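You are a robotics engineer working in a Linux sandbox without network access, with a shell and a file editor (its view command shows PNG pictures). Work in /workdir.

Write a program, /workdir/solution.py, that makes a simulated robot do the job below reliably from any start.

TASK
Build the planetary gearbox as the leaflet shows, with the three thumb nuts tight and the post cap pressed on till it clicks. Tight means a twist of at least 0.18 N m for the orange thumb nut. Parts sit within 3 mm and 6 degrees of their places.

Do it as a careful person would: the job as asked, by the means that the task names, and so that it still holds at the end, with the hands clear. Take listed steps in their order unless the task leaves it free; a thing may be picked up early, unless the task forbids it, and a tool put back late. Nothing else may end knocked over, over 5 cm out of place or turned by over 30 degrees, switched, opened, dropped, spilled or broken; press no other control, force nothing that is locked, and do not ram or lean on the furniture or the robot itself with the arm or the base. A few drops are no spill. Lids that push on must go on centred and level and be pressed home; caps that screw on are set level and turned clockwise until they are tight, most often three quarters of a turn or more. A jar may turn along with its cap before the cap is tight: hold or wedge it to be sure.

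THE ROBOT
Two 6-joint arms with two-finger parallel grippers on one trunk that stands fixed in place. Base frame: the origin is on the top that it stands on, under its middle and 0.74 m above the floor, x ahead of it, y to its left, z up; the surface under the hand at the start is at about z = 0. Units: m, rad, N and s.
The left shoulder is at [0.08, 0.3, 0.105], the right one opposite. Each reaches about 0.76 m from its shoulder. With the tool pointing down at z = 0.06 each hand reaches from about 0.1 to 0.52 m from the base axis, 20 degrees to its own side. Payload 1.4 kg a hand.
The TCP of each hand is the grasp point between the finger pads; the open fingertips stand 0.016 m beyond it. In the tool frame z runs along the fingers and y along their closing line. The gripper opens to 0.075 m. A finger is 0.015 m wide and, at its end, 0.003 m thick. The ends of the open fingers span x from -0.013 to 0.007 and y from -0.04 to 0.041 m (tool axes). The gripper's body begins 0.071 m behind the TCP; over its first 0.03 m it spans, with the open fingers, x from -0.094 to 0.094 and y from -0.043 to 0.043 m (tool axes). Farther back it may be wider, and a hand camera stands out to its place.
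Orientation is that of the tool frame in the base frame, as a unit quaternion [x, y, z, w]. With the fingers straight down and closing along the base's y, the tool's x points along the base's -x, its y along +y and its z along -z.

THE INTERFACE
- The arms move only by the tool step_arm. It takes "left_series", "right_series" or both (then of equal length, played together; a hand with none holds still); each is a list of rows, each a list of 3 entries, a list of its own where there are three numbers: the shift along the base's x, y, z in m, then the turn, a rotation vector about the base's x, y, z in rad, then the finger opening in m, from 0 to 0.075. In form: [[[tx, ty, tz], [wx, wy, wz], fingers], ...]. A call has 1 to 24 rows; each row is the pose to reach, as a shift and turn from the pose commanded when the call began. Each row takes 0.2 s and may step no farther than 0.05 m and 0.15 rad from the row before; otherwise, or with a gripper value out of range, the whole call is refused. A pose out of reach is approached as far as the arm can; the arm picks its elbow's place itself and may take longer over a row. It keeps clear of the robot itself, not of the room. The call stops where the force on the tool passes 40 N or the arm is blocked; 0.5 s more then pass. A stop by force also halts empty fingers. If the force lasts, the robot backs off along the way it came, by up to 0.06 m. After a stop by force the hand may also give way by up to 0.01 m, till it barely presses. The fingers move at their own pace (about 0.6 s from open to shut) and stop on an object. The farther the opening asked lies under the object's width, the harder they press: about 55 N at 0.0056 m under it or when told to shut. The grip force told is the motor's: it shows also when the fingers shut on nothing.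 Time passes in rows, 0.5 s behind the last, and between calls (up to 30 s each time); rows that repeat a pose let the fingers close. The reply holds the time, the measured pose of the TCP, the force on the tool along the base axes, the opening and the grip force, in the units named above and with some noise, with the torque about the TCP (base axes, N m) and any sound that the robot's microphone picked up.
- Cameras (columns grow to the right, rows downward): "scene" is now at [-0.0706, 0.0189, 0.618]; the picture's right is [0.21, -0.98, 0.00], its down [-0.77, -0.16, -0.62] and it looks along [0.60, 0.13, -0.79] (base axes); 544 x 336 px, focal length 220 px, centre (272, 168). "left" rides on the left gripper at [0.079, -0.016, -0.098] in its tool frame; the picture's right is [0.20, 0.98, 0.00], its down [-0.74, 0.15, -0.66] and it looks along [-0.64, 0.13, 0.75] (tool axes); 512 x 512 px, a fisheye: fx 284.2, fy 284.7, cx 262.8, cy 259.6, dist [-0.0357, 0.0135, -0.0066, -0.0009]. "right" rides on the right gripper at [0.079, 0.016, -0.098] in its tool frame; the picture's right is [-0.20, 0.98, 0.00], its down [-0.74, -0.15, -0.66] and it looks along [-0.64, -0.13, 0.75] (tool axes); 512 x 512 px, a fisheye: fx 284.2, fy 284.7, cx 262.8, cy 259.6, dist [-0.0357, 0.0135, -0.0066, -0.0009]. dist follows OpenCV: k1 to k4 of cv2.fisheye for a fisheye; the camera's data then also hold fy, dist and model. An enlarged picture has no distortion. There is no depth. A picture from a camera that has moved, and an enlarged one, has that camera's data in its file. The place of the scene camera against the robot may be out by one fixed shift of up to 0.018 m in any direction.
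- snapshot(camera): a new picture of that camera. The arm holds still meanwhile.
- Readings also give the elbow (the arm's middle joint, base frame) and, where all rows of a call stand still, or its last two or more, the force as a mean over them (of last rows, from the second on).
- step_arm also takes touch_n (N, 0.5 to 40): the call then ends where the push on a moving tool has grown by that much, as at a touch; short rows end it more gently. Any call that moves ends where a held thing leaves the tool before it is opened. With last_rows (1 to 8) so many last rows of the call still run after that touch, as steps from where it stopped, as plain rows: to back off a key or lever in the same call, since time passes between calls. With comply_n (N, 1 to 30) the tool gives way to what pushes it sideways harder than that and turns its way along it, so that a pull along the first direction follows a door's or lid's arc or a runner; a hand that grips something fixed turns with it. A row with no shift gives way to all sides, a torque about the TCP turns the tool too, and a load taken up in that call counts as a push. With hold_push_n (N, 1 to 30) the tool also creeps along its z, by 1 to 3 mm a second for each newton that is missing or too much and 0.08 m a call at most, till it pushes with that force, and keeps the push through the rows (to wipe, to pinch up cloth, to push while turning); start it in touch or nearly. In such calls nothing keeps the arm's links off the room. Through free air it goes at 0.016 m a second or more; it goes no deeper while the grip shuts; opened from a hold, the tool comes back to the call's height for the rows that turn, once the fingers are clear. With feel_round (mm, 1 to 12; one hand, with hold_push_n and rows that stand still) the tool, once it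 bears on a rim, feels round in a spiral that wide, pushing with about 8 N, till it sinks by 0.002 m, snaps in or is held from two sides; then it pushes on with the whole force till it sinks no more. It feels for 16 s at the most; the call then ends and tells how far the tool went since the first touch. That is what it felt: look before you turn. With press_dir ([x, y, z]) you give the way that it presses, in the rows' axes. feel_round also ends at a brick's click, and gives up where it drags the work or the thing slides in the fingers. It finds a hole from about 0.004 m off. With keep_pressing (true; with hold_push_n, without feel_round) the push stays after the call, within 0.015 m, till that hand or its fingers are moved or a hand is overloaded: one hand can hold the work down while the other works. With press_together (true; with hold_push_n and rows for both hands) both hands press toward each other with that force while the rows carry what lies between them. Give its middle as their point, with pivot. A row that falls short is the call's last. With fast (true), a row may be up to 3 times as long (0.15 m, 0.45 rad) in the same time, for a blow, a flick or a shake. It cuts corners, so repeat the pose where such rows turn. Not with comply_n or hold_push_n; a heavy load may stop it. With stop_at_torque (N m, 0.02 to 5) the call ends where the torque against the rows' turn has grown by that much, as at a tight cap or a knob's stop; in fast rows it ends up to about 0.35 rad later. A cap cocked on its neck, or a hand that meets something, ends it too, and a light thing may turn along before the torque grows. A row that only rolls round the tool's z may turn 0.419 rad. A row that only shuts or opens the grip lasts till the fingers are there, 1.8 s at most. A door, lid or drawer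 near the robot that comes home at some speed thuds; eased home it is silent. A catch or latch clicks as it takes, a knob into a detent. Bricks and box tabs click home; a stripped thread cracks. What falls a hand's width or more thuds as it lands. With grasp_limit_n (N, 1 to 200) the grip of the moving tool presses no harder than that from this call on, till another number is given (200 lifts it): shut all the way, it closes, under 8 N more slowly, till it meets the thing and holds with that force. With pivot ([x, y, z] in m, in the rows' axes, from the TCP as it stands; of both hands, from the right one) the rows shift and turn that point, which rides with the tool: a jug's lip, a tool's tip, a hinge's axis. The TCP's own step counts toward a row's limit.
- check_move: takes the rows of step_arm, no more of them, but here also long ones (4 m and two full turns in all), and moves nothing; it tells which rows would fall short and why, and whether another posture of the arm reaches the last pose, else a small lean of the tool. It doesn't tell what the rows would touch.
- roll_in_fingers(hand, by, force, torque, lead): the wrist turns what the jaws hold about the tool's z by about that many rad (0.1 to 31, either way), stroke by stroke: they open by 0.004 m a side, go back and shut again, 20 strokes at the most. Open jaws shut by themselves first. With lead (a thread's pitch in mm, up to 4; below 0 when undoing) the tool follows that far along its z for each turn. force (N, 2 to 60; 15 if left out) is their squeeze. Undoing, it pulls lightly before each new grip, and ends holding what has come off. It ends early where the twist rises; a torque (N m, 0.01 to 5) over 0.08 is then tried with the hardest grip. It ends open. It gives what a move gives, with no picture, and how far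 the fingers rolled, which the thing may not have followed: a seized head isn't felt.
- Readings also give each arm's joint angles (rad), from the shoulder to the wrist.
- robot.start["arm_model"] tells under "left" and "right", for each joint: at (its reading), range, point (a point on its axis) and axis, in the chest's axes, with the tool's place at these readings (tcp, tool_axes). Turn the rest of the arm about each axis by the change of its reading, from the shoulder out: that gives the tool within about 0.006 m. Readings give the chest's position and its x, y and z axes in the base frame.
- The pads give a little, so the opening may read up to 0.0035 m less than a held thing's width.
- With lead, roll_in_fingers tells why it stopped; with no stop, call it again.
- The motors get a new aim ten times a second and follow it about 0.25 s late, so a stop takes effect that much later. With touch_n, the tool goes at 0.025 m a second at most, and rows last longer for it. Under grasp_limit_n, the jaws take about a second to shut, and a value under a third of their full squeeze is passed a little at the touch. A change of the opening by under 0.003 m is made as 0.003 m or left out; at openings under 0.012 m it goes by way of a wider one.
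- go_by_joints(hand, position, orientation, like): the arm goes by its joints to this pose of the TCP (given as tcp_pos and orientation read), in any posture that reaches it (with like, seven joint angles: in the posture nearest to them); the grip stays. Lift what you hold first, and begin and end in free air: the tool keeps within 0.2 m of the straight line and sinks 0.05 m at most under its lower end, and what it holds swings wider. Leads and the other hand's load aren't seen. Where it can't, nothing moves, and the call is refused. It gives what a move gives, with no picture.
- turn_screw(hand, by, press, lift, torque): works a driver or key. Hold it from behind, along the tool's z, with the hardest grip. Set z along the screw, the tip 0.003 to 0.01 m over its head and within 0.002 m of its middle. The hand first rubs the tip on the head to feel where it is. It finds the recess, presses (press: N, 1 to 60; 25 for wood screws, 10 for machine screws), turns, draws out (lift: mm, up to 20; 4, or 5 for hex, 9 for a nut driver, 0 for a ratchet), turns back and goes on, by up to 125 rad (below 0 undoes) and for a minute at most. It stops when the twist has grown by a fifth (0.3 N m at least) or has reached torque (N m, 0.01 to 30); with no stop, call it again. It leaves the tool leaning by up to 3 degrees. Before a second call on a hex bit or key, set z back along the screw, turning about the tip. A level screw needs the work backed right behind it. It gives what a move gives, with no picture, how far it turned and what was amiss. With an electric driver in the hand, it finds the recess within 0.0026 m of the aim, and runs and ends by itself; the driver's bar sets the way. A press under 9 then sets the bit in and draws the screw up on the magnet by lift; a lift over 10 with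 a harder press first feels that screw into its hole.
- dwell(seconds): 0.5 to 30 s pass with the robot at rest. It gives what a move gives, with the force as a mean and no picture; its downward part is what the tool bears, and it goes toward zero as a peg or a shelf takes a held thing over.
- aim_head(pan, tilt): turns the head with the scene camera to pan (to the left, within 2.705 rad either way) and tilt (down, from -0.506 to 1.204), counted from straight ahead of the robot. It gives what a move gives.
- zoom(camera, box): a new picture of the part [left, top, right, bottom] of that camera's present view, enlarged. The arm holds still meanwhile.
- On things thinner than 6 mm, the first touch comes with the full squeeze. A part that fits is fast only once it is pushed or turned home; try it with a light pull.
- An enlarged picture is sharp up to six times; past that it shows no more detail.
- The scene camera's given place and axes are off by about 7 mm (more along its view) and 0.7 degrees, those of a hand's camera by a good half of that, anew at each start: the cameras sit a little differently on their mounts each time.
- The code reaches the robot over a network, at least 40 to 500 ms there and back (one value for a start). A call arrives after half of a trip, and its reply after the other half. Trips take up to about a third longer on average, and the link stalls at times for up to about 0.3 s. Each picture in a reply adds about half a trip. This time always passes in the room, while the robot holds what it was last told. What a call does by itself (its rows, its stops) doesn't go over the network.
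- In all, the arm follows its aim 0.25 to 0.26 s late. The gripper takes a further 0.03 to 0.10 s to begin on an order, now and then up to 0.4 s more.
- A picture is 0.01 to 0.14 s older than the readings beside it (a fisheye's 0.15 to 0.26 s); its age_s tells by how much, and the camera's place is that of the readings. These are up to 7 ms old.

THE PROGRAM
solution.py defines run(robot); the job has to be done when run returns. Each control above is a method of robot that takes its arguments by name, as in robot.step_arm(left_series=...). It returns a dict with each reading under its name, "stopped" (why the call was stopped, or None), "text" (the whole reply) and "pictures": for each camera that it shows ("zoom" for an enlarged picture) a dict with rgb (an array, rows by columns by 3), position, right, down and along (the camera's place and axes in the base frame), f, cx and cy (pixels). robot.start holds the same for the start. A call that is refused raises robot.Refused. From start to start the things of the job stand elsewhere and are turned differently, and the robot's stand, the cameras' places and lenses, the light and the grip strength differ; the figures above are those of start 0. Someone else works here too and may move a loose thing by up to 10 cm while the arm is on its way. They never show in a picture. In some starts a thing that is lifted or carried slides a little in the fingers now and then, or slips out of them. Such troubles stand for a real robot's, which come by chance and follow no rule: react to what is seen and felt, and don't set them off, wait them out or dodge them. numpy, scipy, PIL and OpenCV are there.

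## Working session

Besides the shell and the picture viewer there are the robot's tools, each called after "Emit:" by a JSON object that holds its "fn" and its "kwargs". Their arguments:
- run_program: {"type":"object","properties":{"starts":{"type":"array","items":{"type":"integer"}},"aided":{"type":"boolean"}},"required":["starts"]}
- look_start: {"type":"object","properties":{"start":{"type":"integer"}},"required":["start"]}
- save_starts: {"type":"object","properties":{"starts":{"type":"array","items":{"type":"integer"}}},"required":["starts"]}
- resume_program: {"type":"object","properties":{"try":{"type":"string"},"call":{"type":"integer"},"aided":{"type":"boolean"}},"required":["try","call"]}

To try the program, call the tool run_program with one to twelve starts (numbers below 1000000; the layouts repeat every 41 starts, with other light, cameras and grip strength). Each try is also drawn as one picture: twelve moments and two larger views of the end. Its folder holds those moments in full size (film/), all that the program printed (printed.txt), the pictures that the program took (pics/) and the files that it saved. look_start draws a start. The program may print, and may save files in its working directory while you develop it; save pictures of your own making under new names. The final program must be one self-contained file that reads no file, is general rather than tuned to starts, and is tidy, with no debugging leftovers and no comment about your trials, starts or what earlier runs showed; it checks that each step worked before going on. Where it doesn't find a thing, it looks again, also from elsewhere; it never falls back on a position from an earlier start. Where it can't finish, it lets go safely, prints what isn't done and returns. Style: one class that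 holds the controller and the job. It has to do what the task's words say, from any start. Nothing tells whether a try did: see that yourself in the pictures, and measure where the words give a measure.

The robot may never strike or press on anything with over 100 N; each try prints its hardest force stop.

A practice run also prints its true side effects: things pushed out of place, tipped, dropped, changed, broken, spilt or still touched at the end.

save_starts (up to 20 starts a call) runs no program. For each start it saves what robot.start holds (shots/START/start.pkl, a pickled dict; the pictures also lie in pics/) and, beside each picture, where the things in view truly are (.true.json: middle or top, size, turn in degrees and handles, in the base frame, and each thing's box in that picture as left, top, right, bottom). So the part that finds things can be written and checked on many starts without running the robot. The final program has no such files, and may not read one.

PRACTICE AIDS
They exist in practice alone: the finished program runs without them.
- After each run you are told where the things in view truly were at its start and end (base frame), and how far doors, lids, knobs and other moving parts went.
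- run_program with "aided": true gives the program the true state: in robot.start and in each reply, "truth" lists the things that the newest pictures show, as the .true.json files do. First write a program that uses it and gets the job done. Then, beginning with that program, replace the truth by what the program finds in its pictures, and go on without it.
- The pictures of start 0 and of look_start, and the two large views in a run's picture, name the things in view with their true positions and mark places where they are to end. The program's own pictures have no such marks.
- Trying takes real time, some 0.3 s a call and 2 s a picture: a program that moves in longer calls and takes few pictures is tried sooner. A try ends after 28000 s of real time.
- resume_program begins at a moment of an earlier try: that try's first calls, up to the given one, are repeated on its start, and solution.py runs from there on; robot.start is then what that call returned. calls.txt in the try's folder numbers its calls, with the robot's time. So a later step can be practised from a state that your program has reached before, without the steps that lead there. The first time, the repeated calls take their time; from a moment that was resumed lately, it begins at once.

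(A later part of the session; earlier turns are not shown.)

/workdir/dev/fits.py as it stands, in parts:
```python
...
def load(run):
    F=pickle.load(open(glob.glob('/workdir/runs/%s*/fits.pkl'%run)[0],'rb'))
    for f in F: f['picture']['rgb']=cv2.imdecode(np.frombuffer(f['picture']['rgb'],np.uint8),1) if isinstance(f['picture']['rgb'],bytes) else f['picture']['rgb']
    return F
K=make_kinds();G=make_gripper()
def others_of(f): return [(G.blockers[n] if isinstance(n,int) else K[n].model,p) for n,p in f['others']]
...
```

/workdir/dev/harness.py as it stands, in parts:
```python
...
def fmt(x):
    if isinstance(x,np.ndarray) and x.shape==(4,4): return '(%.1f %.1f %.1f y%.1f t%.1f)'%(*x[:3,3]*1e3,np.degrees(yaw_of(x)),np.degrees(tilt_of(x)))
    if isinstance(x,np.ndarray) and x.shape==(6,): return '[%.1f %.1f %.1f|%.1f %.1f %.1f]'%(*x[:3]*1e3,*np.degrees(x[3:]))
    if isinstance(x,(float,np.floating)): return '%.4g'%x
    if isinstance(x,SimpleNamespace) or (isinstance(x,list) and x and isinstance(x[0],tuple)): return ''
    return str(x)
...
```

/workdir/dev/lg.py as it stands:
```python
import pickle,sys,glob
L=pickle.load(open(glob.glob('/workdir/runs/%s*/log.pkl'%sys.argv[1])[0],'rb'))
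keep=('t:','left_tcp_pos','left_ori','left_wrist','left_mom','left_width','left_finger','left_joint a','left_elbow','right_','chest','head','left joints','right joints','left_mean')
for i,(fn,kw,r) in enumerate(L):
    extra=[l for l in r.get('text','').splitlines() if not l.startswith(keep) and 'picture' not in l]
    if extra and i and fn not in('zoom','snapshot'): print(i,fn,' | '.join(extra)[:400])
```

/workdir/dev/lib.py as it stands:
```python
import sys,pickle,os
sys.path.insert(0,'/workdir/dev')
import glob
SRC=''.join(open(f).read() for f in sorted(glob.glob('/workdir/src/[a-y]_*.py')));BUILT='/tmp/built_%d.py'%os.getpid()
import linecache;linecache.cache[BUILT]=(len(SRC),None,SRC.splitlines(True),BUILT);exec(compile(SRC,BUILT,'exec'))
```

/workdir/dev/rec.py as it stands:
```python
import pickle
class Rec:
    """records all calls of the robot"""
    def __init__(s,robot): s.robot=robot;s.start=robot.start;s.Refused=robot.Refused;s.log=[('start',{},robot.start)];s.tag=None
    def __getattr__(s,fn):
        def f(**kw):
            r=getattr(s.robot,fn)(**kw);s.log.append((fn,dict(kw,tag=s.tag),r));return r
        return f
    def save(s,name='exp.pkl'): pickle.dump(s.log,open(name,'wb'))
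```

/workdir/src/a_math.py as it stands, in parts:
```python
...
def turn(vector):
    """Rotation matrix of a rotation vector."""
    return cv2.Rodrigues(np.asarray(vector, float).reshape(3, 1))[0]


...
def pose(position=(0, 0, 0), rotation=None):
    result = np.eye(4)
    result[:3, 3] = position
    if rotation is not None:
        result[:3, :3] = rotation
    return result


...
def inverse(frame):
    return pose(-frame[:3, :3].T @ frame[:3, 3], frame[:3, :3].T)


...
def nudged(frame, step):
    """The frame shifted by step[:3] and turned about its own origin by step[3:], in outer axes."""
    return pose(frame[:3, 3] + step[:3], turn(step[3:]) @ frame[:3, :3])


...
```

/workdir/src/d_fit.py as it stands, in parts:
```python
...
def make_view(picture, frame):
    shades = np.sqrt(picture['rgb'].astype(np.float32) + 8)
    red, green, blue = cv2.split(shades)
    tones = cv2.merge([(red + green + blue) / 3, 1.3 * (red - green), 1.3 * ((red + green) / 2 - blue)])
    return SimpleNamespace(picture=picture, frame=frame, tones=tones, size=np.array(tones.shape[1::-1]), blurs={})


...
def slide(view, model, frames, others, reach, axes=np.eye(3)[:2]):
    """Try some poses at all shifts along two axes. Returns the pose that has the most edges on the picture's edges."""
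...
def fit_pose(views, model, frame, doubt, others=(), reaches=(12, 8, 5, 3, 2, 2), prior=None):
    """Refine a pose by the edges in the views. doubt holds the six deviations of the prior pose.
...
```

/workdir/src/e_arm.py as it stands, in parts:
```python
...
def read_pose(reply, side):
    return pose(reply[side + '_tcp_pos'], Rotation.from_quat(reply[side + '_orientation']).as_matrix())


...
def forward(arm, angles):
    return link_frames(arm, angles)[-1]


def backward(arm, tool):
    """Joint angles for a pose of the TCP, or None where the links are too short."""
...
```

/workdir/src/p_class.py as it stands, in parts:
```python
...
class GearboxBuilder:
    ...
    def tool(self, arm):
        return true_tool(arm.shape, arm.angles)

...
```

Emit:
{"fn": "resume_program", "kwargs": {"try": "018_start46", "call": 188, "aided": true}}

```text
start 46: the program crashed; ended at 362 s after 98 calls; force stops 0; side effects: gb ring is still touched; picture: runs/019_start46/film.png
truly, at the start (base frame, m): gearbox base middle [0.31, 0.195, 0.045], turned -98.0 degrees; sealed bearing middle [0.291, 0.45, 0.005], turned 103.0 degrees; planet carrier middle [0.169, 0.268, 0.016], turned -108.0 degrees; ring gear middle [0.411, 0.421, 0.024], turned 86.0 degrees; planet gear middle [0.307, 0.54, 0.014], turned -11.0 degrees; planet gear middle [0.245, 0.394, 0.014], turned 166.0 degrees; planet gear middle [0.121, 0.505, 0.014], turned -114.0 degrees; sun gear middle [0.467, 0.211, 0.025], turned 153.0 degrees; three-armed cover middle [0.388, -0.064, 0.004], turned 157.0 degrees; hand crank middle [0.267, 0.019, 0.018], turned 103.0 degrees; orange thumb nut middle [0.26, -0.042, 0.008], turned -13.0 degrees; orange thumb nut middle [0.078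, 0.158, 0.008], turned -107.0 degrees; orange thumb nut middle [0.452, 0.126, 0.008], turned 13.0 degrees; post cap middle [0.435, 0.296, 0.008], turned 36.0 degrees; yellow fuse middle [0.395, -0.248, 0.017], turned -90.0 degrees; radio module middle [0.445, -0.248, 0.024], turned -90.0 degrees
truly, at the end (base frame, m): gearbox base middle [0.31, 0.195, 0.045], turned -98.0 degrees; sealed bearing middle [0.301, 0.196, 0.015], turned 35.0 degrees; planet carrier middle [0.306, 0.202, 0.035], turned 142.0 degrees; ring gear middle [0.3, 0.204, 0.124], turned 25.0 degrees; planet gear middle [0.307, 0.54, 0.014], turned -11.0 degrees; planet gear middle [0.245, 0.394, 0.014], turned 166.0 degrees; planet gear middle [0.121, 0.505, 0.014], turned -114.0 degrees; sun gear middle [0.467, 0.211, 0.025], turned 153.0 degrees; three-armed cover middle [0.388, -0.064, 0.004], turned 157.0 degrees; hand crank middle [0.267, 0.019, 0.018], turned 103.0 degrees; orange thumb nut middle [0.26, -0.042, 0.008], turned -13.0 degrees; orange thumb nut middle [0.078, 0.158, 0.008], turned -107.0 degrees; orange thumb nut middle [0.452, 0.126, 0.008], turned 13.0 degrees; post cap middle [0.435, 0.296, 0.008], turned 36.0 degrees; plug-in relay middle [0.295, -0.248, 0.019], turned -90.0 degrees; red fuse middle [0.245, -0.248, 0.017], turned -90.0 degrees
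the ring is not in the fingers as it was
Traceback (most recent call last):
  File "solution.py", line 5, in run
    for step in STEPS[len(g.mounted):8]: g.mount(*step)
                                         ~~~~~~~^^^^^^^
  File "<string>", line 28, in mount
  File "/tmp/built_3794.py", line 1569, in mount
    goal = self.insert(arm, part.seat, entry)
  File "/tmp/built_3794.py", line 1521, in insert
    goal = self.line_up(arm, seat, entry)
  File "/tmp/built_3794.py", line 1464, in line_up
    self.measure_held(arm, view)
    ~~~~~~~~~~~~~~~~~^^^^^^^^^^^
  File "/tmp/built_3794.py", line 1441, in measure_held
    raise Setback('the %s is not in the fingers as it was' % part.kind.name)
<run_path>.Setback: the ring is not in the fingers as it was
```

```bash
cd /workdir; cat runs/019_start46/notes.txt; python dev/lg.py 019
```

```text
188 CHECKPOINT ring t= 252.7
188 plan ring left 0.2116 (302.3 196.3 10.0 y21.8 t0.0)
192 examine ring  (420.2 422.2 0.0 y85.6 t0.0) 0.5998  0.5148
200 at pick ring [0.6 -0.6 -0.1|0.2 -0.0 0.2]
201 width ring -0.0005
205 base base  (301.7 195.4 0.4 y-98.5 t0.0) 0.7067  [-0.6 -1.0 0.4|-0.0 -0.0 -0.3]
206 held ring  (302.7 198.1 109.1 y22.0 t0.5) 0.654  [-0.2 0.6 0.8|-0.2 -0.3 0.4]
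206 fine base  (301.7 195.4 0.4 y-98.5 t0.0) 0.7105  [0.0 0.0 0.0|-0.0 -0.0 -0.0]
210 base base  (302.2 196.8 0.1 y-98.3 t0.0) 0.6894  [0.6 1.4 0.1|0.0 -0.0 0.1]
211 held ring  (301.7 196.4 100.8 y21.7 t0.3) 0.6394  [0.0 0.0 0.1|0.1 0.0 0.2]
211 fine base  (302.2 196.8 0.1 y-98.3 t0.0) 0.7234  [0.0 0.0 0.0|0.0 -0.0 0.0]
214 steady [0.6 -0.1 0.9|0.1 0.0 -0.2]
215 steady [-1.0 -0.0 -1.2|0.1 0.2 -0.3]
216 steady [1.4 -0.2 0.5|0.1 -0.2 -0.2]
217 steady [-0.7 0.5 -1.4|0.1 0.1 -0.2]
218 steady [0.5 -0.4 -0.2|0.0 -0.1 -0.3]
219 steady [0.3 -0.1 -0.3|0.0 -0.1 -0.2]
220 lower 0.06842 [-1.3 -0.3 1.4|-0.1 0.1 -0.3] [1.7, -0.7, 3.9] 0
221 lower 0.06751 [-0.9 0.5 3.1|-0.1 -0.2 -0.4] [1.6, 1.5, 9.8] 0
223 steady [-2.4 0.1 0.3|-0.1 0.0 -0.6]
224 steady [-1.8 0.2 -0.1|-0.1 0.0 -0.6]
225 steady [0.4 0.2 0.2|-0.1 -0.2 -0.5]
226 lower 0.06801 [0.5 0.4 1.0|-0.1 -0.1 -0.5] [-1.0, 0.2, 2.0] 0
227 lower 0.06741 [0.1 0.2 3.4|-0.1 -0.1 -0.5] [1.3, 0.5, 9.2] 0
229 steady [-0.2 0.4 0.6|-0.1 -0.1 -0.6]
230 lower 0.0682 [-1.6 0.2 1.2|-0.1 0.1 -0.6] [1.5, 0.4, 8.2] 0
231 lower 0.0675 [-1.7 0.6 3.3|-0.1 0.1 -0.6] [-0.4, 0.4, 15.7] 0
232 jam 0.0719
235 base base  (302.3 196.2 0.5 y-98.3 t0.0) 0.6737  [0.1 -0.5 0.5|-0.0 -0.0 0.0]
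236 held ring  (302.6 196.4 99.7 y22.2 t1.4) 0.276  [0.8 -0.4 0.2|0.7 -1.0 0.8]
236 fine base  (302.3 196.2 0.5 y-98.3 t0.0) 0.6973  [-0.0 -0.0 0.0|-0.0 -0.0 -0.0]
239 steady [0.5 -0.9 1.2|0.2 -0.2 -0.2]
240 steady [0.0 0.5 -0.9|0.1 0.3 0.1]
241 steady [-0.0 -0.3 -0.9|0.1 0.2 -0.1]
242 lower 0.0684 [-0.3 0.3 1.4|0.1 0.3 -0.0] [0.8, 0.1, 5.1] 0
243 lower 0.06786 [-0.7 -0.6 3.5|-0.0 -0.2 -0.4] [1.7, 0.6, 14.4] 0
245 steady [-0.9 -0.2 0.5|-0.0 -0.1 -0.3]
246 steady [-0.4 0.0 0.1|-0.0 -0.1 -0.3]
247 lower 0.06859 [-0.4 0.2 1.6|-0.1 -0.0 -0.2] [2.1, -1.7, 6.8] 0
248 lower 0.06828 [-0.5 0.4 3.7|-0.4 -0.2 -0.3] [1.1, -0.8, 12.4] 0
250 steady [-0.9 -0.2 0.6|-0.3 -0.0 -0.4]
251 steady [-0.9 -0.4 0.3|-0.3 0.1 -0.4]
252 steady [-0.4 -0.1 -0.9|-0.2 0.2 -0.3]
253 lower 0.06887 [-0.8 -0.7 1.9|-0.3 -0.0 -0.4] [2.4, 0.0, 7.3] 0
254 lower 0.06787 [-0.5 0.4 3.0|-0.4 -0.3 -0.3] [2.9, -0.3, 15.3] 0
255 jam 0.07167
258 base base  (302.1 196.0 0.2 y-98.4 t0.0) 0.6824  [-0.3 -0.2 0.2|0.0 -0.0 -0.0]
259 held ring  (303.5 196.4 99.4 y21.9 t0.9) 0.2794  [0.8 -0.6 0.1|0.2 -0.6 0.6]
259 fine base  (302.1 196.1 0.2 y-98.4 t0.0) 0.6985  [-0.0 0.0 0.0|0.0 -0.0 0.0]
262 steady [-1.8 -0.2 -0.6|0.3 0.4 -0.2]
263 steady [-0.7 -0.0 -0.4|0.2 0.4 -0.2]
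264 steady [0.5 -0.1 -0.5|0.2 0.4 -0.3]
265 steady [0.9 -0.0 -0.5|0.1 0.3 -0.2]
266 steady [0.9 0.2 -0.5|0.1 0.3 -0.2]
267 steady [0.6 -0.6 -0.3|0.2 0.2 -0.4]
268 lower 0.06888 [0.5 -0.4 1.9|0.0 -0.0 -0.3] [2.4, -0.3, 8.1] 0
269 lower 0.06848 [0.7 -0.1 3.6|0.0 -0.4 -0.3] [2.4, -0.9, 13.6] 0
271 steady [-1.8 0.2 0.2|0.0 0.1 -0.3]
272 steady [-1.7 -0.0 0.2|-0.1 0.1 -0.3]
273 steady [-1.0 0.2 -0.0|-0.1 0.1 -0.2]
274 steady [1.2 -0.1 0.5|-0.1 0.1 -0.1]
275 steady [1.2 -0.3 0.6|-0.1 0.1 -0.2]
276 steady [0.7 -0.2 -0.0|-0.1 0.1 -0.2]
277 lower 0.06838 [0.0 0.1 1.4|-0.1 -0.1 -0.4] [1.1, 1.1, 7.3] 0
278 lower 0.06618 [-0.4 0.6 1.8|-0.1 -0.0 -0.4] [0.9, 1.5, 7.8] 0
279 lower 0.06439 [-0.6 0.5 1.2|-0.2 -0.0 -0.3] [1.4, 3.5, 9.9] 0
280 lower 0.06259 [-0.3 0.7 2.7|-0.2 -0.0 -0.3] [1.2, 4.5, 14.0] 0
281 lower 0.06089 [-0.9 0.9 2.8|-0.2 -0.0 -0.3] [0.3, 5.8, 15.7] 0
282 lower 0.06 [-1.1 1.1 3.6|0.0 0.3 -0.3] [-2.3, 6.4, 14.5] 0
282 jam 0.06
285 base base  (302.4 196.6 0.4 y-98.2 t0.0) 0.6759  [0.3 0.6 0.4|-0.0 -0.0 0.1]
286 held ring  (302.1 196.7 100.0 y21.3 t0.2) 0.2044  [-0.1 -0.5 0.1|-0.4 0.1 -0.1]
```

```bash
cd /workdir; python dev/fits.py 019 211,236,286 3 0.9; python -c "
from PIL import Image;print(Image.open('/tmp/m.png').size)"
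```

```text
(1380, 460)
```

View /tmp/m.png

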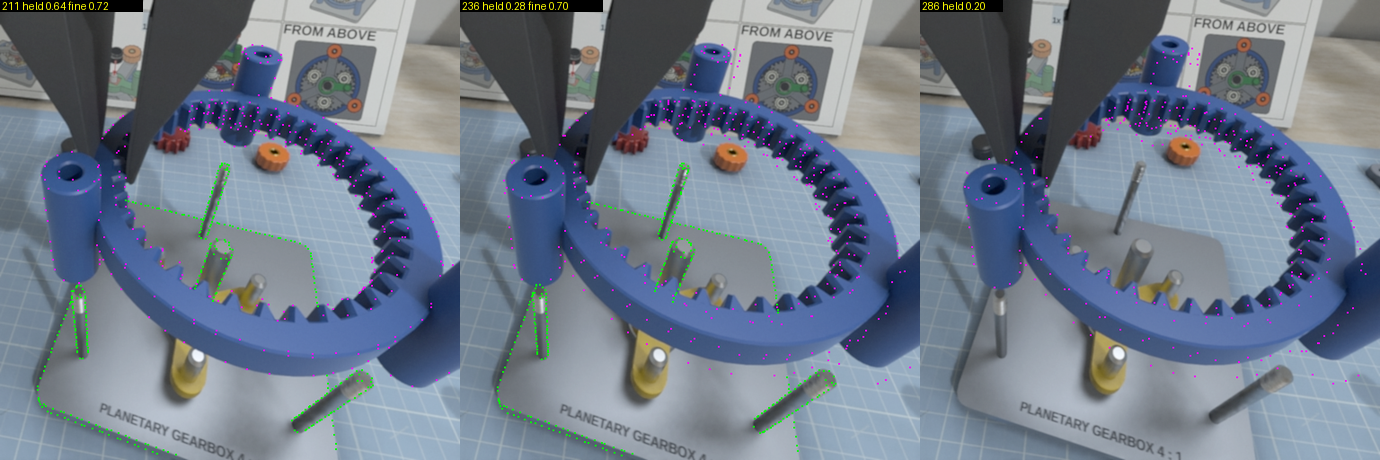

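```bash
cd /workdir; cat > dev/lag.py <<'E'
exec(open('/workdir/dev/lib.py').read())
np.set_printoptions(precision=1,suppress=True,linewidth=220)
def series(run,side='left'):
    d=glob.glob('/workdir/runs/%s*'%run)[0]
    L=pickle.load(open(d+'/log.pkl','rb'));S=pickle.load(open(d+'/states.pkl','rb'))
    n0=int(open(d+'/notes.txt').readline().split()[0]);a=S[n0]['arms'][side];nom=a['nominal'];aim=forward(nom,a['aim'])
    out=[]
    for i,(fn,kw,r) in enumerate(L):
        if i and fn=='step_arm' and side+'_series' in kw:
            row=kw[side+'_series'][-1];aim=nudged(aim,np.r_[row[0],row[1]])
            if r['stopped']: aim=read_pose(r,side)
        if i and side+'_tcp_pos' in r:
            out.append((n0+i,fn,len(kw.get(side+'_series',[])),backward(nom,aim),backward(nom,read_pose(r,side)),aim,read_pose(r,side),r))
    return out,nom
if __name__=='__main__':
    out,nom=series(sys.argv[1]);lo,hi=map(int,sys.argv[2:4])
    for p,o in zip(out,out[1:]):
        if lo<=o[0]<=hi: print(o[0],o[1][:4],'%2d'%o[2],'daim',np.array2string((o[3]-p[3])*1e3,formatter={'float':'{:6.1f}'.format}),'lag',np.array2string((o[3]-o[4])*1e3,formatter={'float':'{:5.1f}'.format}),'xyz',(o[5]-o[6])[:3,3]*1e3,o[7]['left_wrist_force'][2])
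E
python dev/lag.py 019 193 280
```

```text
194 step  1 daim [   0.0    0.0    0.0    0.0    0.0    0.0] lag [  1.2   1.3  -5.3   1.4  -3.9  -8.6] xyz [0.8 1.2 0.8] 1.5
195 step  4 daim [   0.3   -9.0   24.6  -16.4   13.6   -3.1] lag [ -1.0  -2.2   1.6  -8.5   5.1 -12.0] xyz [ 2.5 -0.6  0.3] 0.8
196 step  8 daim [  -1.8   34.6  151.7 -181.6  -13.9   -2.2] lag [  1.4   4.5   2.6 -12.1  -6.0  -5.6] xyz [ 1.3  2.1 -2.2] 1.2
197 step  2 daim [   5.0    5.8    5.3  -11.3    0.0    0.1] lag [ -0.2   5.7   1.0  -9.6  -6.3  -6.7] xyz [ 1.3  1.5 -2.3] 0.5
198 step  2 daim [  -4.4    2.5    9.0  -11.2    0.0    0.1] lag [ -0.6   6.9  -1.2  -6.4  -5.9  -7.2] xyz [ 1.3  1.2 -2.1] 0.7
199 step  2 daim [   2.3    1.0    6.1   -7.5    0.0    0.1] lag [ -0.1   5.8  -1.3  -5.6  -6.0  -7.2] xyz [ 1.1  1.3 -1.7] 0.4
200 step  2 daim [  -2.3   -0.6    3.4   -3.7    0.0    0.0] lag [  1.7   3.7   1.5  -7.6  -3.8  -5.9] xyz [ 0.7  1.5 -1.6] 0.5
201 step  1 daim [   0.0    0.0    0.0    0.0    0.0    0.0] lag [ -1.4   2.6   2.5  -7.2  -5.9  -6.2] xyz [ 0.7  0.7 -1.5] 1.4
202 step 10 daim [  -1.9  -44.3 -196.1  244.0   13.8   18.5] lag [  0.3  -3.7  -6.0   7.2   5.6   8.9] xyz [-0.1 -0.7  2.8] -2.7
203 step 14 daim [-661.3 -367.0  238.7   98.6   75.0  442.9] lag [ -3.2  -5.1   6.3  -6.6   9.9  10.9] xyz [-0.5 -1.9 -0.4] 0.1
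204 dwel  0 daim [   0.0    0.0    0.0    0.0    0.0    0.0] lag [ -2.8  -4.8   6.0  -6.5   9.6   5.3] xyz [-0.4 -2.  -0.4] 0.4
207 step  4 daim [  -8.5   12.9   13.8  -14.0    1.6  -12.7] lag [ -3.7   2.4   6.1 -10.8   7.9  -7.5] xyz [ 0.8 -2.8 -2.1] -0.4
208 step  4 daim [  -0.0   -7.9   16.1  -17.8  -16.5   16.0] lag [ -3.2  -7.0  11.4 -16.9  -4.7   6.7] xyz [ 1.2  0.  -1.3] 0.0
209 dwel  0 daim [   0.0    0.0    0.0    0.0    0.0    0.0] lag [ -3.2  -5.9  10.5 -15.1  -4.4   6.8] xyz [ 1.   0.  -1.3] -0.7
212 step  6 daim [  10.1   -1.7   58.7  -58.6   15.7    7.2] lag [  2.2  -3.4   7.4 -13.3   7.1   9.5] xyz [ 1.2 -0.5 -1.1] -0.4
213 step  2 daim [   0.5    6.9   11.4  -11.9   -0.0   -0.0] lag [ -0.1   1.1   4.8  -9.1   8.7   6.4] xyz [ 0.7 -1.4 -1.5] -0.6
214 step  2 daim [  -4.3   -3.9   12.3  -11.9   -0.0   -0.0] lag [ -0.2  -4.7  12.1 -14.3   9.0   6.7] xyz [ 0.1 -1.3 -1.9] 0.9
215 step  2 daim [  -0.0    0.3    1.6    0.0    0.0    0.0] lag [  0.3  -3.1   3.9  -9.7   8.2   5.2] xyz [ 1.1 -1.3 -0.3] 0.9
216 step  2 daim [   0.6   -0.1   -4.6   -0.0   -0.0   -0.0] lag [  0.7  -3.3   6.4  -9.0   9.7   6.9] xyz [ 0.2 -1.2 -0.8] -1.8
217 step  2 daim [  -0.1   -2.6    6.0    0.0    0.0    0.0] lag [ -1.2  -4.0   2.8  -7.1   8.5   5.3] xyz [ 0.6 -1.6  0.2] 0.0
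218 step  2 daim [  -0.9   -0.7   -4.4    0.0    0.0    0.0] lag [ -0.6  -5.8   3.8  -7.4   7.2   4.8] xyz [ 0.5 -1.3  0.4] -2.5
219 step  2 daim [   2.2   -2.1    4.1   -0.0   -0.0   -0.0] lag [  0.5  -6.5   6.2  -7.0   7.2   5.7] xyz [-0.1 -0.8 -0. ] 0.4
220 step  2 daim [   0.0   -0.9   12.2  -11.9   -0.0   -0.0] lag [  0.8  -5.9  11.3 -16.8   4.5   4.2] xyz [ 1.1 -0.6 -1.5] 3.9
221 step  2 daim [   1.1    5.4    7.8  -10.3   -0.0   -0.0] lag [ -0.3   4.3  11.1 -18.1   5.1  -0.1] xyz [ 1.4 -1.2 -3.8] 9.8
222 step  3 daim [   0.1   -3.8  -35.5   34.1    0.0    0.1] lag [ -1.7   0.5   0.2   3.7   4.9  -1.7] xyz [-1.2 -1.1 -0.1] -2.2
223 step  2 daim [  -3.1   -3.7   19.2  -11.9   -0.0   -0.0] lag [ -1.0  -2.7   5.3 -10.8   4.4  -1.7] xyz [ 1.  -1.3 -0.7] 0.2
224 step  2 daim [   2.4    9.2   -7.9   -0.0   -0.0   -0.0] lag [  0.6   4.3  -2.1  -9.1   4.3  -2.5] xyz [ 2.6 -1.2 -0.6] -2.0
225 step  2 daim [   0.4    4.6   -4.6   -0.0    0.0    0.0] lag [ -0.2   5.6  -2.2  -6.3   5.0  -1.8] xyz [ 1.9 -1.4 -0.8] -1.6
226 step  2 daim [  -0.5    0.3   14.4  -11.9   -0.0   -0.0] lag [ -1.8   3.1   6.1 -11.3   4.5  -2.9] xyz [ 0.9 -1.5 -2.3] 2.0
227 step  2 daim [  -2.4   -0.2   12.0  -11.9   -0.0   -0.0] lag [ -3.2   4.2  14.6 -20.9   4.6  -1.9] xyz [ 1.  -1.9 -4.7] 9.2
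228 step  3 daim [   0.1   -3.9  -37.1   35.8    0.0    0.1] lag [ -0.5  -0.6  -1.0   4.5   4.4  -3.2] xyz [-1.  -0.8  0.4] -2.7
229 step  2 daim [   3.0   -7.5   20.6  -11.9   -0.0   -0.0] lag [ -0.4  -5.8   9.6  -9.8   4.4  -4.1] xyz [-0.3 -1.  -1. ] 0.7
230 step  2 daim [  -2.2    5.2   10.8  -11.9   -0.0   -0.0] lag [ -1.3   0.0  10.1 -16.0   3.9  -2.9] xyz [ 1.1 -1.3 -2.6] 8.2
231 step  2 daim [   0.2    3.6    7.7  -11.2   -0.0   -0.0] lag [ -2.4   4.3  14.4 -24.4   3.7  -4.2] xyz [ 1.9 -1.8 -4.7] 15.7
232 step  3 daim [   0.1   -3.9  -36.4   35.0    0.0    0.1] lag [ -4.6  -6.9   2.1   4.4   1.2  -6.3] xyz [-2.  -1.3  1.2] -0.5
233 step  6 daim [  -1.6   -2.6  -65.6   75.8  -14.0  -15.8] lag [ -0.1  -2.4  -0.7   5.2  -6.3 -10.5] xyz [-1.   0.8  0.8] -2.4
234 dwel  0 daim [   0.0    0.0    0.0    0.0    0.0    0.0] lag [ -0.5  -3.4   0.6   2.9  -6.7 -10.8] xyz [-0.8  0.7  0.7] -1.3
237 step  6 daim [  13.7   23.3   42.3  -49.4   32.2   36.3] lag [  4.3  -4.5   9.1 -13.3  15.8  13.5] xyz [ 0.6 -1.1 -1.3] -0.6
238 step  2 daim [  -4.9   -5.2   11.0  -11.9   -0.0   -0.0] lag [  0.4  -5.0   6.6 -13.7  12.1  10.6] xyz [ 1.2 -1.7 -0.5] -0.3
239 step  2 daim [  -0.0    5.6    9.4  -11.9   -0.0   -0.0] lag [  3.2   2.7   6.4  -9.9  11.5   9.3] xyz [ 0.6 -0.8 -2.2] 0.5
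240 step  2 daim [   3.5    0.5    1.9    0.0    0.0    0.0] lag [ -1.0  -1.1   3.3  -8.2   7.7   7.9] xyz [ 0.8 -1.4 -0.6] 0.4
241 step  2 daim [  -2.9   -4.3   -0.4   -0.0   -0.0   -0.0] lag [ -0.1  -4.6   2.3  -6.4   8.2   7.7] xyz [ 0.7 -1.2  0.5] 0.8
242 step  2 daim [   2.1   -1.9   11.9  -11.9   -0.0   -0.0] lag [ -0.7  -6.8  11.6 -17.4   7.7   7.0] xyz [ 0.9 -1.4 -1.4] 5.1
243 step  2 daim [  -0.6    4.1    9.1  -10.3   -0.0   -0.0] lag [  2.5   5.6  10.6 -17.7   7.1   4.7] xyz [ 1.5 -0.6 -4. ] 14.4
244 step  3 daim [   0.1   -3.9  -35.5   34.2    0.0    0.1] lag [ -0.7  -0.3   0.3   5.5   6.7   3.5] xyz [-1.7 -0.8  0.1] -1.7
245 step  2 daim [   0.4   -4.4   20.0  -11.9   -0.0   -0.0] lag [  1.2  -3.1   5.7  -7.6   6.7   5.1] xyz [ 0.2 -0.6 -0.7] -0.2
246 step  2 daim [   1.0    6.0   -4.6   -0.0    0.0    0.0] lag [  1.2   1.2   1.2  -5.9   6.5   4.0] xyz [ 1.  -0.8 -0.6] -0.7
247 step  2 daim [   0.1    1.3   13.2  -11.9   -0.0   -0.0] lag [ -1.2   3.1   7.5 -11.3   4.4   3.7] xyz [ 0.7 -1.  -2.6] 6.8
248 step  2 daim [  -0.3    1.4    8.3   -9.6   -0.0   -0.0] lag [ -4.6   7.0  11.3 -16.4   0.2  -1.2] xyz [ 0.8 -1.4 -4.5] 12.4
249 step  3 daim [   0.1   -3.9  -34.8   33.5    0.0    0.1] lag [ -1.2   0.9  -1.0   7.0   0.1   0.2] xyz [-1.5 -0.   0.1] -1.4
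250 step  2 daim [   1.9   -5.7   20.6  -11.9   -0.0   -0.0] lag [ -0.2  -3.4   7.0  -5.8   0.1  -0.7] xyz [-0.4 -0.  -0.9] -0.4
251 step  2 daim [   0.9    6.3   -4.7    0.0    0.0    0.0] lag [  1.2   0.5   3.3  -6.4  -0.1  -0.3] xyz [ 0.8  0.2 -1. ] 0.2
252 step  2 daim [   1.5    2.5   -1.9    0.0    0.0    0.0] lag [  2.4  -1.0   0.9  -4.2   1.6   1.4] xyz [ 0.9  0.2 -0. ] 0.3
253 step  2 daim [   0.3   -3.9   13.5  -11.9   -0.0   -0.0] lag [  4.3   0.5   8.2 -10.9   0.3   1.0] xyz [ 0.8  0.9 -2.2] 7.3
254 step  2 daim [   1.6    4.2    7.2   -8.5   -0.0   -0.0] lag [  2.0   8.6   7.7 -11.9   0.6  -0.9] xyz [ 1.   0.2 -4. ] 15.3
255 step  3 daim [   0.1   -3.8  -33.7   32.4    0.0    0.1] lag [  4.2  -2.4  -3.9   5.6   0.7  -0.7] xyz [-0.2  1.   1.6] -1.7
256 step  6 daim [  -8.3    6.0  -66.0   72.6  -14.0  -15.8] lag [ -1.1   0.9   2.7   4.9  -3.3 -14.2] xyz [-1.8 -0.  -0.8] -2.0
257 dwel  0 daim [   0.0    0.0    0.0    0.0    0.0    0.0] lag [ -1.3   1.0   2.8   2.6  -3.7 -14.3] xyz [-1.3 -0.1 -0.9] -2.0
260 step  6 daim [   7.7    8.5   49.5  -53.3   21.4   30.8] lag [ -1.0   4.2   2.7  -9.0  10.8   9.5] xyz [ 1.2 -1.9 -1.7] -0.2
261 step  2 daim [  -7.0    2.9    8.7  -11.9   -0.0   -0.0] lag [  2.5   2.9   7.9 -13.4  11.4  10.0] xyz [ 1.1 -1.  -2.7] 1.1
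262 step  2 daim [   4.6    1.8   12.2  -11.9   -0.0   -0.0] lag [  3.9   4.9   1.2 -12.5  10.2   8.7] xyz [ 2.6 -0.9 -1.6] 3.6
263 step  2 daim [   1.4    2.9   -6.5   -0.0    0.0    0.0] lag [  2.6   4.2  -1.4 -12.6   8.0   6.1] xyz [ 3.3 -1.1 -0.8] -0.6
264 step  2 daim [   0.4    0.8   -1.6   -0.0   -0.0   -0.0] lag [  2.7   0.0   1.6 -12.2   7.8   3.8] xyz [ 2.4 -0.9 -0.5] -0.9
265 step  2 daim [   0.0   -5.4    3.9    0.0    0.0    0.0] lag [  2.1  -4.2   4.4 -10.3   8.2   5.3] xyz [ 1.2 -0.8 -0.2] 0.7
266 step  2 daim [  -0.4   -3.4    2.3    0.0   -0.0   -0.0] lag [  1.1  -7.4   6.6 -10.3   8.1   4.6] xyz [ 0.6 -1.   0. ] -0.3
267 step  2 daim [  -2.4   -3.2    2.1   -0.0   -0.0   -0.0] lag [  2.3  -9.0   8.1  -9.3   8.6   4.1] xyz [-0.  -0.7  0.1] -1.4
268 step  2 daim [   2.3   -1.9   13.2  -11.9   -0.0   -0.0] lag [  2.7  -5.4  12.5 -13.7   7.1   4.3] xyz [ 0.  -0.3 -1.9] 8.1
269 step  2 daim [   0.5   -0.8    9.2   -8.4   -0.0   -0.0] lag [  2.7  -0.5  14.8 -15.0   7.9   3.7] xyz [-0.3 -0.4 -3.6] 13.6
270 step  3 daim [   0.1   -1.1  -33.5   32.3    0.0    0.1] lag [  2.6  -5.6   4.5   2.3   6.6   3.6] xyz [-1.8  0.1  0.3] -2.2
271 step  2 daim [   0.9   -5.1   20.1  -11.9   -0.0   -0.0] lag [  3.4  -5.5   6.4  -8.9   6.7   3.6] xyz [ 0.5 -0.2 -0.4] 0.8
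272 step  2 daim [   0.3    8.1   -7.2   -0.0    0.0    0.0] lag [  3.2   2.3  -0.9  -8.2   4.7   3.1] xyz [ 2.2 -0.3 -0.4] 0.2
273 step  2 daim [   1.0    4.7   -4.2    0.0   -0.0    0.0] lag [  2.4   5.1  -4.0  -7.4   4.6   3.4] xyz [ 2.8 -0.5 -0.3] -0.4
274 step  2 daim [  -0.1    2.8   -2.8   -0.0   -0.0   -0.0] lag [  1.7  -0.0   3.0  -9.2   4.7   4.8] xyz [ 1.4 -0.4 -0.8] -2.6
275 step  2 daim [  -0.4   -4.8    5.4   -0.0   -0.0    0.0] lag [  2.1  -5.3   9.3  -9.6   4.6   3.7] xyz [-0.1 -0.1 -1.1] 0.8
276 step  2 daim [   0.1   -1.9    3.2    0.0    0.0    0.0] lag [  2.2  -5.4   8.2  -7.3   4.6   3.6] xyz [-0.4  0.  -0.8] 1.7
277 step  2 daim [   0.0   -1.0   12.8  -11.9   -0.0   -0.0] lag [  2.8  -0.6   9.3  -9.2   5.1   0.1] xyz [-0.2 -0.1 -2.2] 7.3
278 step  2 daim [  -0.2    0.5   10.0  -10.4   -0.0   -0.0] lag [  0.9  -0.7  11.0 -12.8   4.6  -1.5] xyz [ 0.2 -0.6 -2.6] 7.8
279 step  2 daim [  -2.4    4.2    3.3   -4.7   -0.0   -0.0] lag [ -2.8   4.5   5.7  -9.7   2.6  -0.7] xyz [ 0.6 -1.3 -2.5] 9.9
280 step  2 daim [  -0.6    2.0   11.2  -13.2   -0.0   -0.0] lag [ -4.3   5.1  11.1 -15.7   2.5  -1.6] xyz [ 0.6 -1.7 -4. ] 14.0
```

```bash
cd /workdir; cat > /tmp/t1.py <<'E'
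exec(open('/workdir/dev/fits.py').read().split("if __name__")[0])
exec(open('/workdir/dev/harness.py').read().split('class Dev')[0])
import time
F=load('019');S=pickle.load(open('/workdir/runs/019_start46/states.pkl','rb'));cam=S[188]['arms']['left']['shape'].camera
for f in F:
    if f['what']!='held': continue
    v=make_view(f['picture'],f['cam']);m=K[f['kind']].model;tool=f['cam']@inverse(cam);oth=others_of(f);inh=inverse(tool)@f['frame']
    print(f['n'],f['conf'])
    for reaches in [(12,8,5,3,2,2),(30,20,12,8,5,3,2,2)]:
      t=time.time();res=[]
      for w in [(0,0,0),(0,.07,0),(0,-.07,0),(.07,0,0),(-.07,0,0)]:
        fr=tool@pose((0,0,.012))@pose((0,0,0),turn(w))@pose((0,0,-.012))@inh
        fr,c=fit_pose([v],m,fr,(.005,.005,.005,.1,.1,.05),oth,reaches);res.append('%.2f'%c+fmt(fr))
      print('  ',' '.join(res),round(time.time()-t,1))
E
python /tmp/t1.py
```

```text
206 0.6540272
   0.65(302.7 198.1 109.2 y22.1 t0.5) 0.61(302.4 198.2 109.5 y22.1 t0.1) 0.64(302.8 198.1 109.3 y22.1 t0.7) 0.44(303.0 197.2 111.1 y22.2 t2.9) 0.39(302.3 199.1 107.2 y22.0 t2.0) 0.3
   0.64(302.7 198.1 109.2 y22.1 t0.5) 0.64(302.7 198.1 109.2 y22.1 t0.4) 0.64(302.7 198.1 109.2 y22.1 t0.5) 0.65(302.7 198.1 109.3 y22.1 t0.5) 0.65(302.7 198.1 109.2 y22.1 t0.5) 0.5
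211 0.63942164
   0.64(301.7 196.4 100.8 y21.7 t0.3) 0.62(301.6 196.4 100.8 y21.8 t0.3) 0.64(301.8 196.4 100.9 y21.7 t0.4) 0.47(301.9 195.5 102.4 y21.8 t2.1) 0.39(301.2 197.7 98.8 y21.7 t2.8) 0.3
   0.63(301.7 196.4 100.8 y21.7 t0.3) 0.64(301.7 196.4 100.8 y21.7 t0.3) 0.64(301.7 196.4 100.8 y21.7 t0.3) 0.64(301.7 196.4 100.8 y21.7 t0.3) 0.64(301.7 196.4 100.8 y21.7 t0.3) 0.4
236 0.2760208
   0.34(303.6 195.9 99.9 y22.9 t1.9) 0.27(301.8 196.2 99.3 y22.5 t3.3) 0.27(303.4 196.0 99.6 y22.8 t4.3) 0.27(302.9 194.7 102.5 y22.3 t2.6) 0.23(303.1 198.1 96.7 y22.7 t4.4) 0.3
   0.64(304.6 196.2 99.9 y24.8 t0.5) 0.64(304.6 196.1 99.9 y24.7 t0.4) 0.35(304.2 195.8 99.6 y22.7 t2.1) 0.64(304.6 196.1 99.9 y24.7 t0.4) 0.28(305.0 198.1 96.2 y23.2 t3.9) 0.4
259 0.27938947
   0.29(303.7 196.1 99.4 y22.3 t0.7) 0.24(302.1 196.3 99.4 y22.2 t3.6) 0.24(305.2 196.3 99.3 y22.3 t5.0) 0.24(303.1 194.8 103.2 y22.2 t2.6) 0.22(303.5 198.7 97.1 y22.5 t4.9) 0.3
   0.32(304.5 196.1 98.9 y22.1 t0.7) 0.32(304.5 196.6 100.0 y22.1 t1.2) 0.31(305.0 196.2 99.1 y20.9 t3.4) 0.26(304.2 193.8 101.3 y21.7 t3.7) 0.25(304.3 198.5 96.8 y22.4 t4.0) 0.4
286 0.204448
   0.24(302.6 195.7 99.4 y20.8 t1.6) 0.25(301.3 196.0 100.0 y21.1 t3.3) 0.32(304.1 196.2 100.3 y20.4 t4.6) 0.29(302.0 195.0 103.3 y21.0 t3.4) 0.18(302.6 198.1 96.5 y21.2 t3.6) 0.4
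   0.26(303.0 196.0 101.0 y20.8 t1.1) 0.25(301.9 196.1 100.1 y21.1 t2.8) 0.31(304.1 196.2 100.3 y20.3 t4.7) 0.28(301.7 195.1 103.7 y20.6 t3.0) 0.21(303.4 197.3 96.8 y20.9 t3.2) 0.5
```

```bash
cd /workdir; cat > /tmp/t1.py <<'E'
exec(open('/workdir/dev/fits.py').read().split("if __name__")[0])
exec(open('/workdir/dev/harness.py').read().split('class Dev')[0])
import time
F=load('019');S=pickle.load(open('/workdir/runs/019_start46/states.pkl','rb'));cam=S[188]['arms']['left']['shape'].camera
for f in F:
    if f['what']!='held': continue
    v=make_view(f['picture'],f['cam']);m=K[f['kind']].model;tool=f['cam']@inverse(cam);oth=others_of(f);inh=inverse(tool)@f['frame']
    print(f['n'],f['conf'])
    t=time.time();res=[]
    for wy in (0,-.08,.08,-.16,.16):
      frs=[tool@pose((0,0,.012))@pose((0,0,0),turn((0,wy,wz)))@pose((0,0,-.012))@inh for wz in np.linspace(-.14,.14,9)]
      sc,fr=slide(v,m,frs,oth,0.008,tool[:3,[0,2]].T)
      fr,c=fit_pose([v],m,fr,(.005,.005,.005,.1,.1,.1),oth,(20,12,8,5,3,2,2));res.append('%.2f %.2f'%(sc,c)+fmt(fr))
    print('  ',' '.join(res),round(time.time()-t,1))
E
python /tmp/t1.py
```

```text
206 0.6540272
   0.54 0.65(302.7 198.1 109.2 y22.1 t0.5) 0.29 0.36(302.5 197.9 108.9 y23.2 t3.8) 0.32 0.34(305.4 198.1 110.1 y21.0 t3.3) 0.21 0.35(306.3 197.1 103.7 y22.2 t8.2) 0.26 0.29(302.3 198.8 110.6 y20.3 t8.4) 1.1
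211 0.63942164
   0.57 0.64(301.7 196.4 100.8 y21.7 t0.3) 0.28 0.63(301.8 196.4 100.8 y21.7 t0.3) 0.34 0.35(303.2 197.4 102.4 y20.0 t3.7) 0.21 0.29(302.3 195.4 99.2 y23.4 t6.8) 0.27 0.30(301.7 197.7 105.6 y19.6 t8.0) 1.1
236 0.2760208
   0.46 0.64(304.6 196.2 99.9 y24.8 t0.4) 0.29 0.24(302.7 196.3 100.4 y28.3 t5.8) 0.31 0.31(309.3 195.3 98.9 y22.5 t2.9) 0.20 0.29(308.3 195.2 97.6 y25.4 t9.8) 0.24 0.35(302.8 196.7 105.5 y24.7 t6.3) 0.9
259 0.27938947
   0.47 0.62(305.5 196.7 99.3 y25.0 t1.0) 0.28 0.32(304.8 195.1 97.1 y27.7 t3.5) 0.34 0.37(307.7 196.2 99.0 y24.3 t2.5) 0.21 0.24(305.7 195.9 98.7 y28.1 t8.8) 0.28 0.32(308.0 196.7 100.2 y23.7 t6.1) 0.9
286 0.204448
   0.44 0.31(310.4 195.8 99.0 y23.7 t1.4) 0.38 0.64(305.9 197.1 100.7 y24.5 t2.4) 0.28 0.32(309.0 196.7 101.3 y23.6 t2.1) 0.24 0.59(306.5 196.9 100.7 y24.6 t3.3) 0.17 0.25(301.0 198.0 107.6 y15.5 t8.7) 0.9
```

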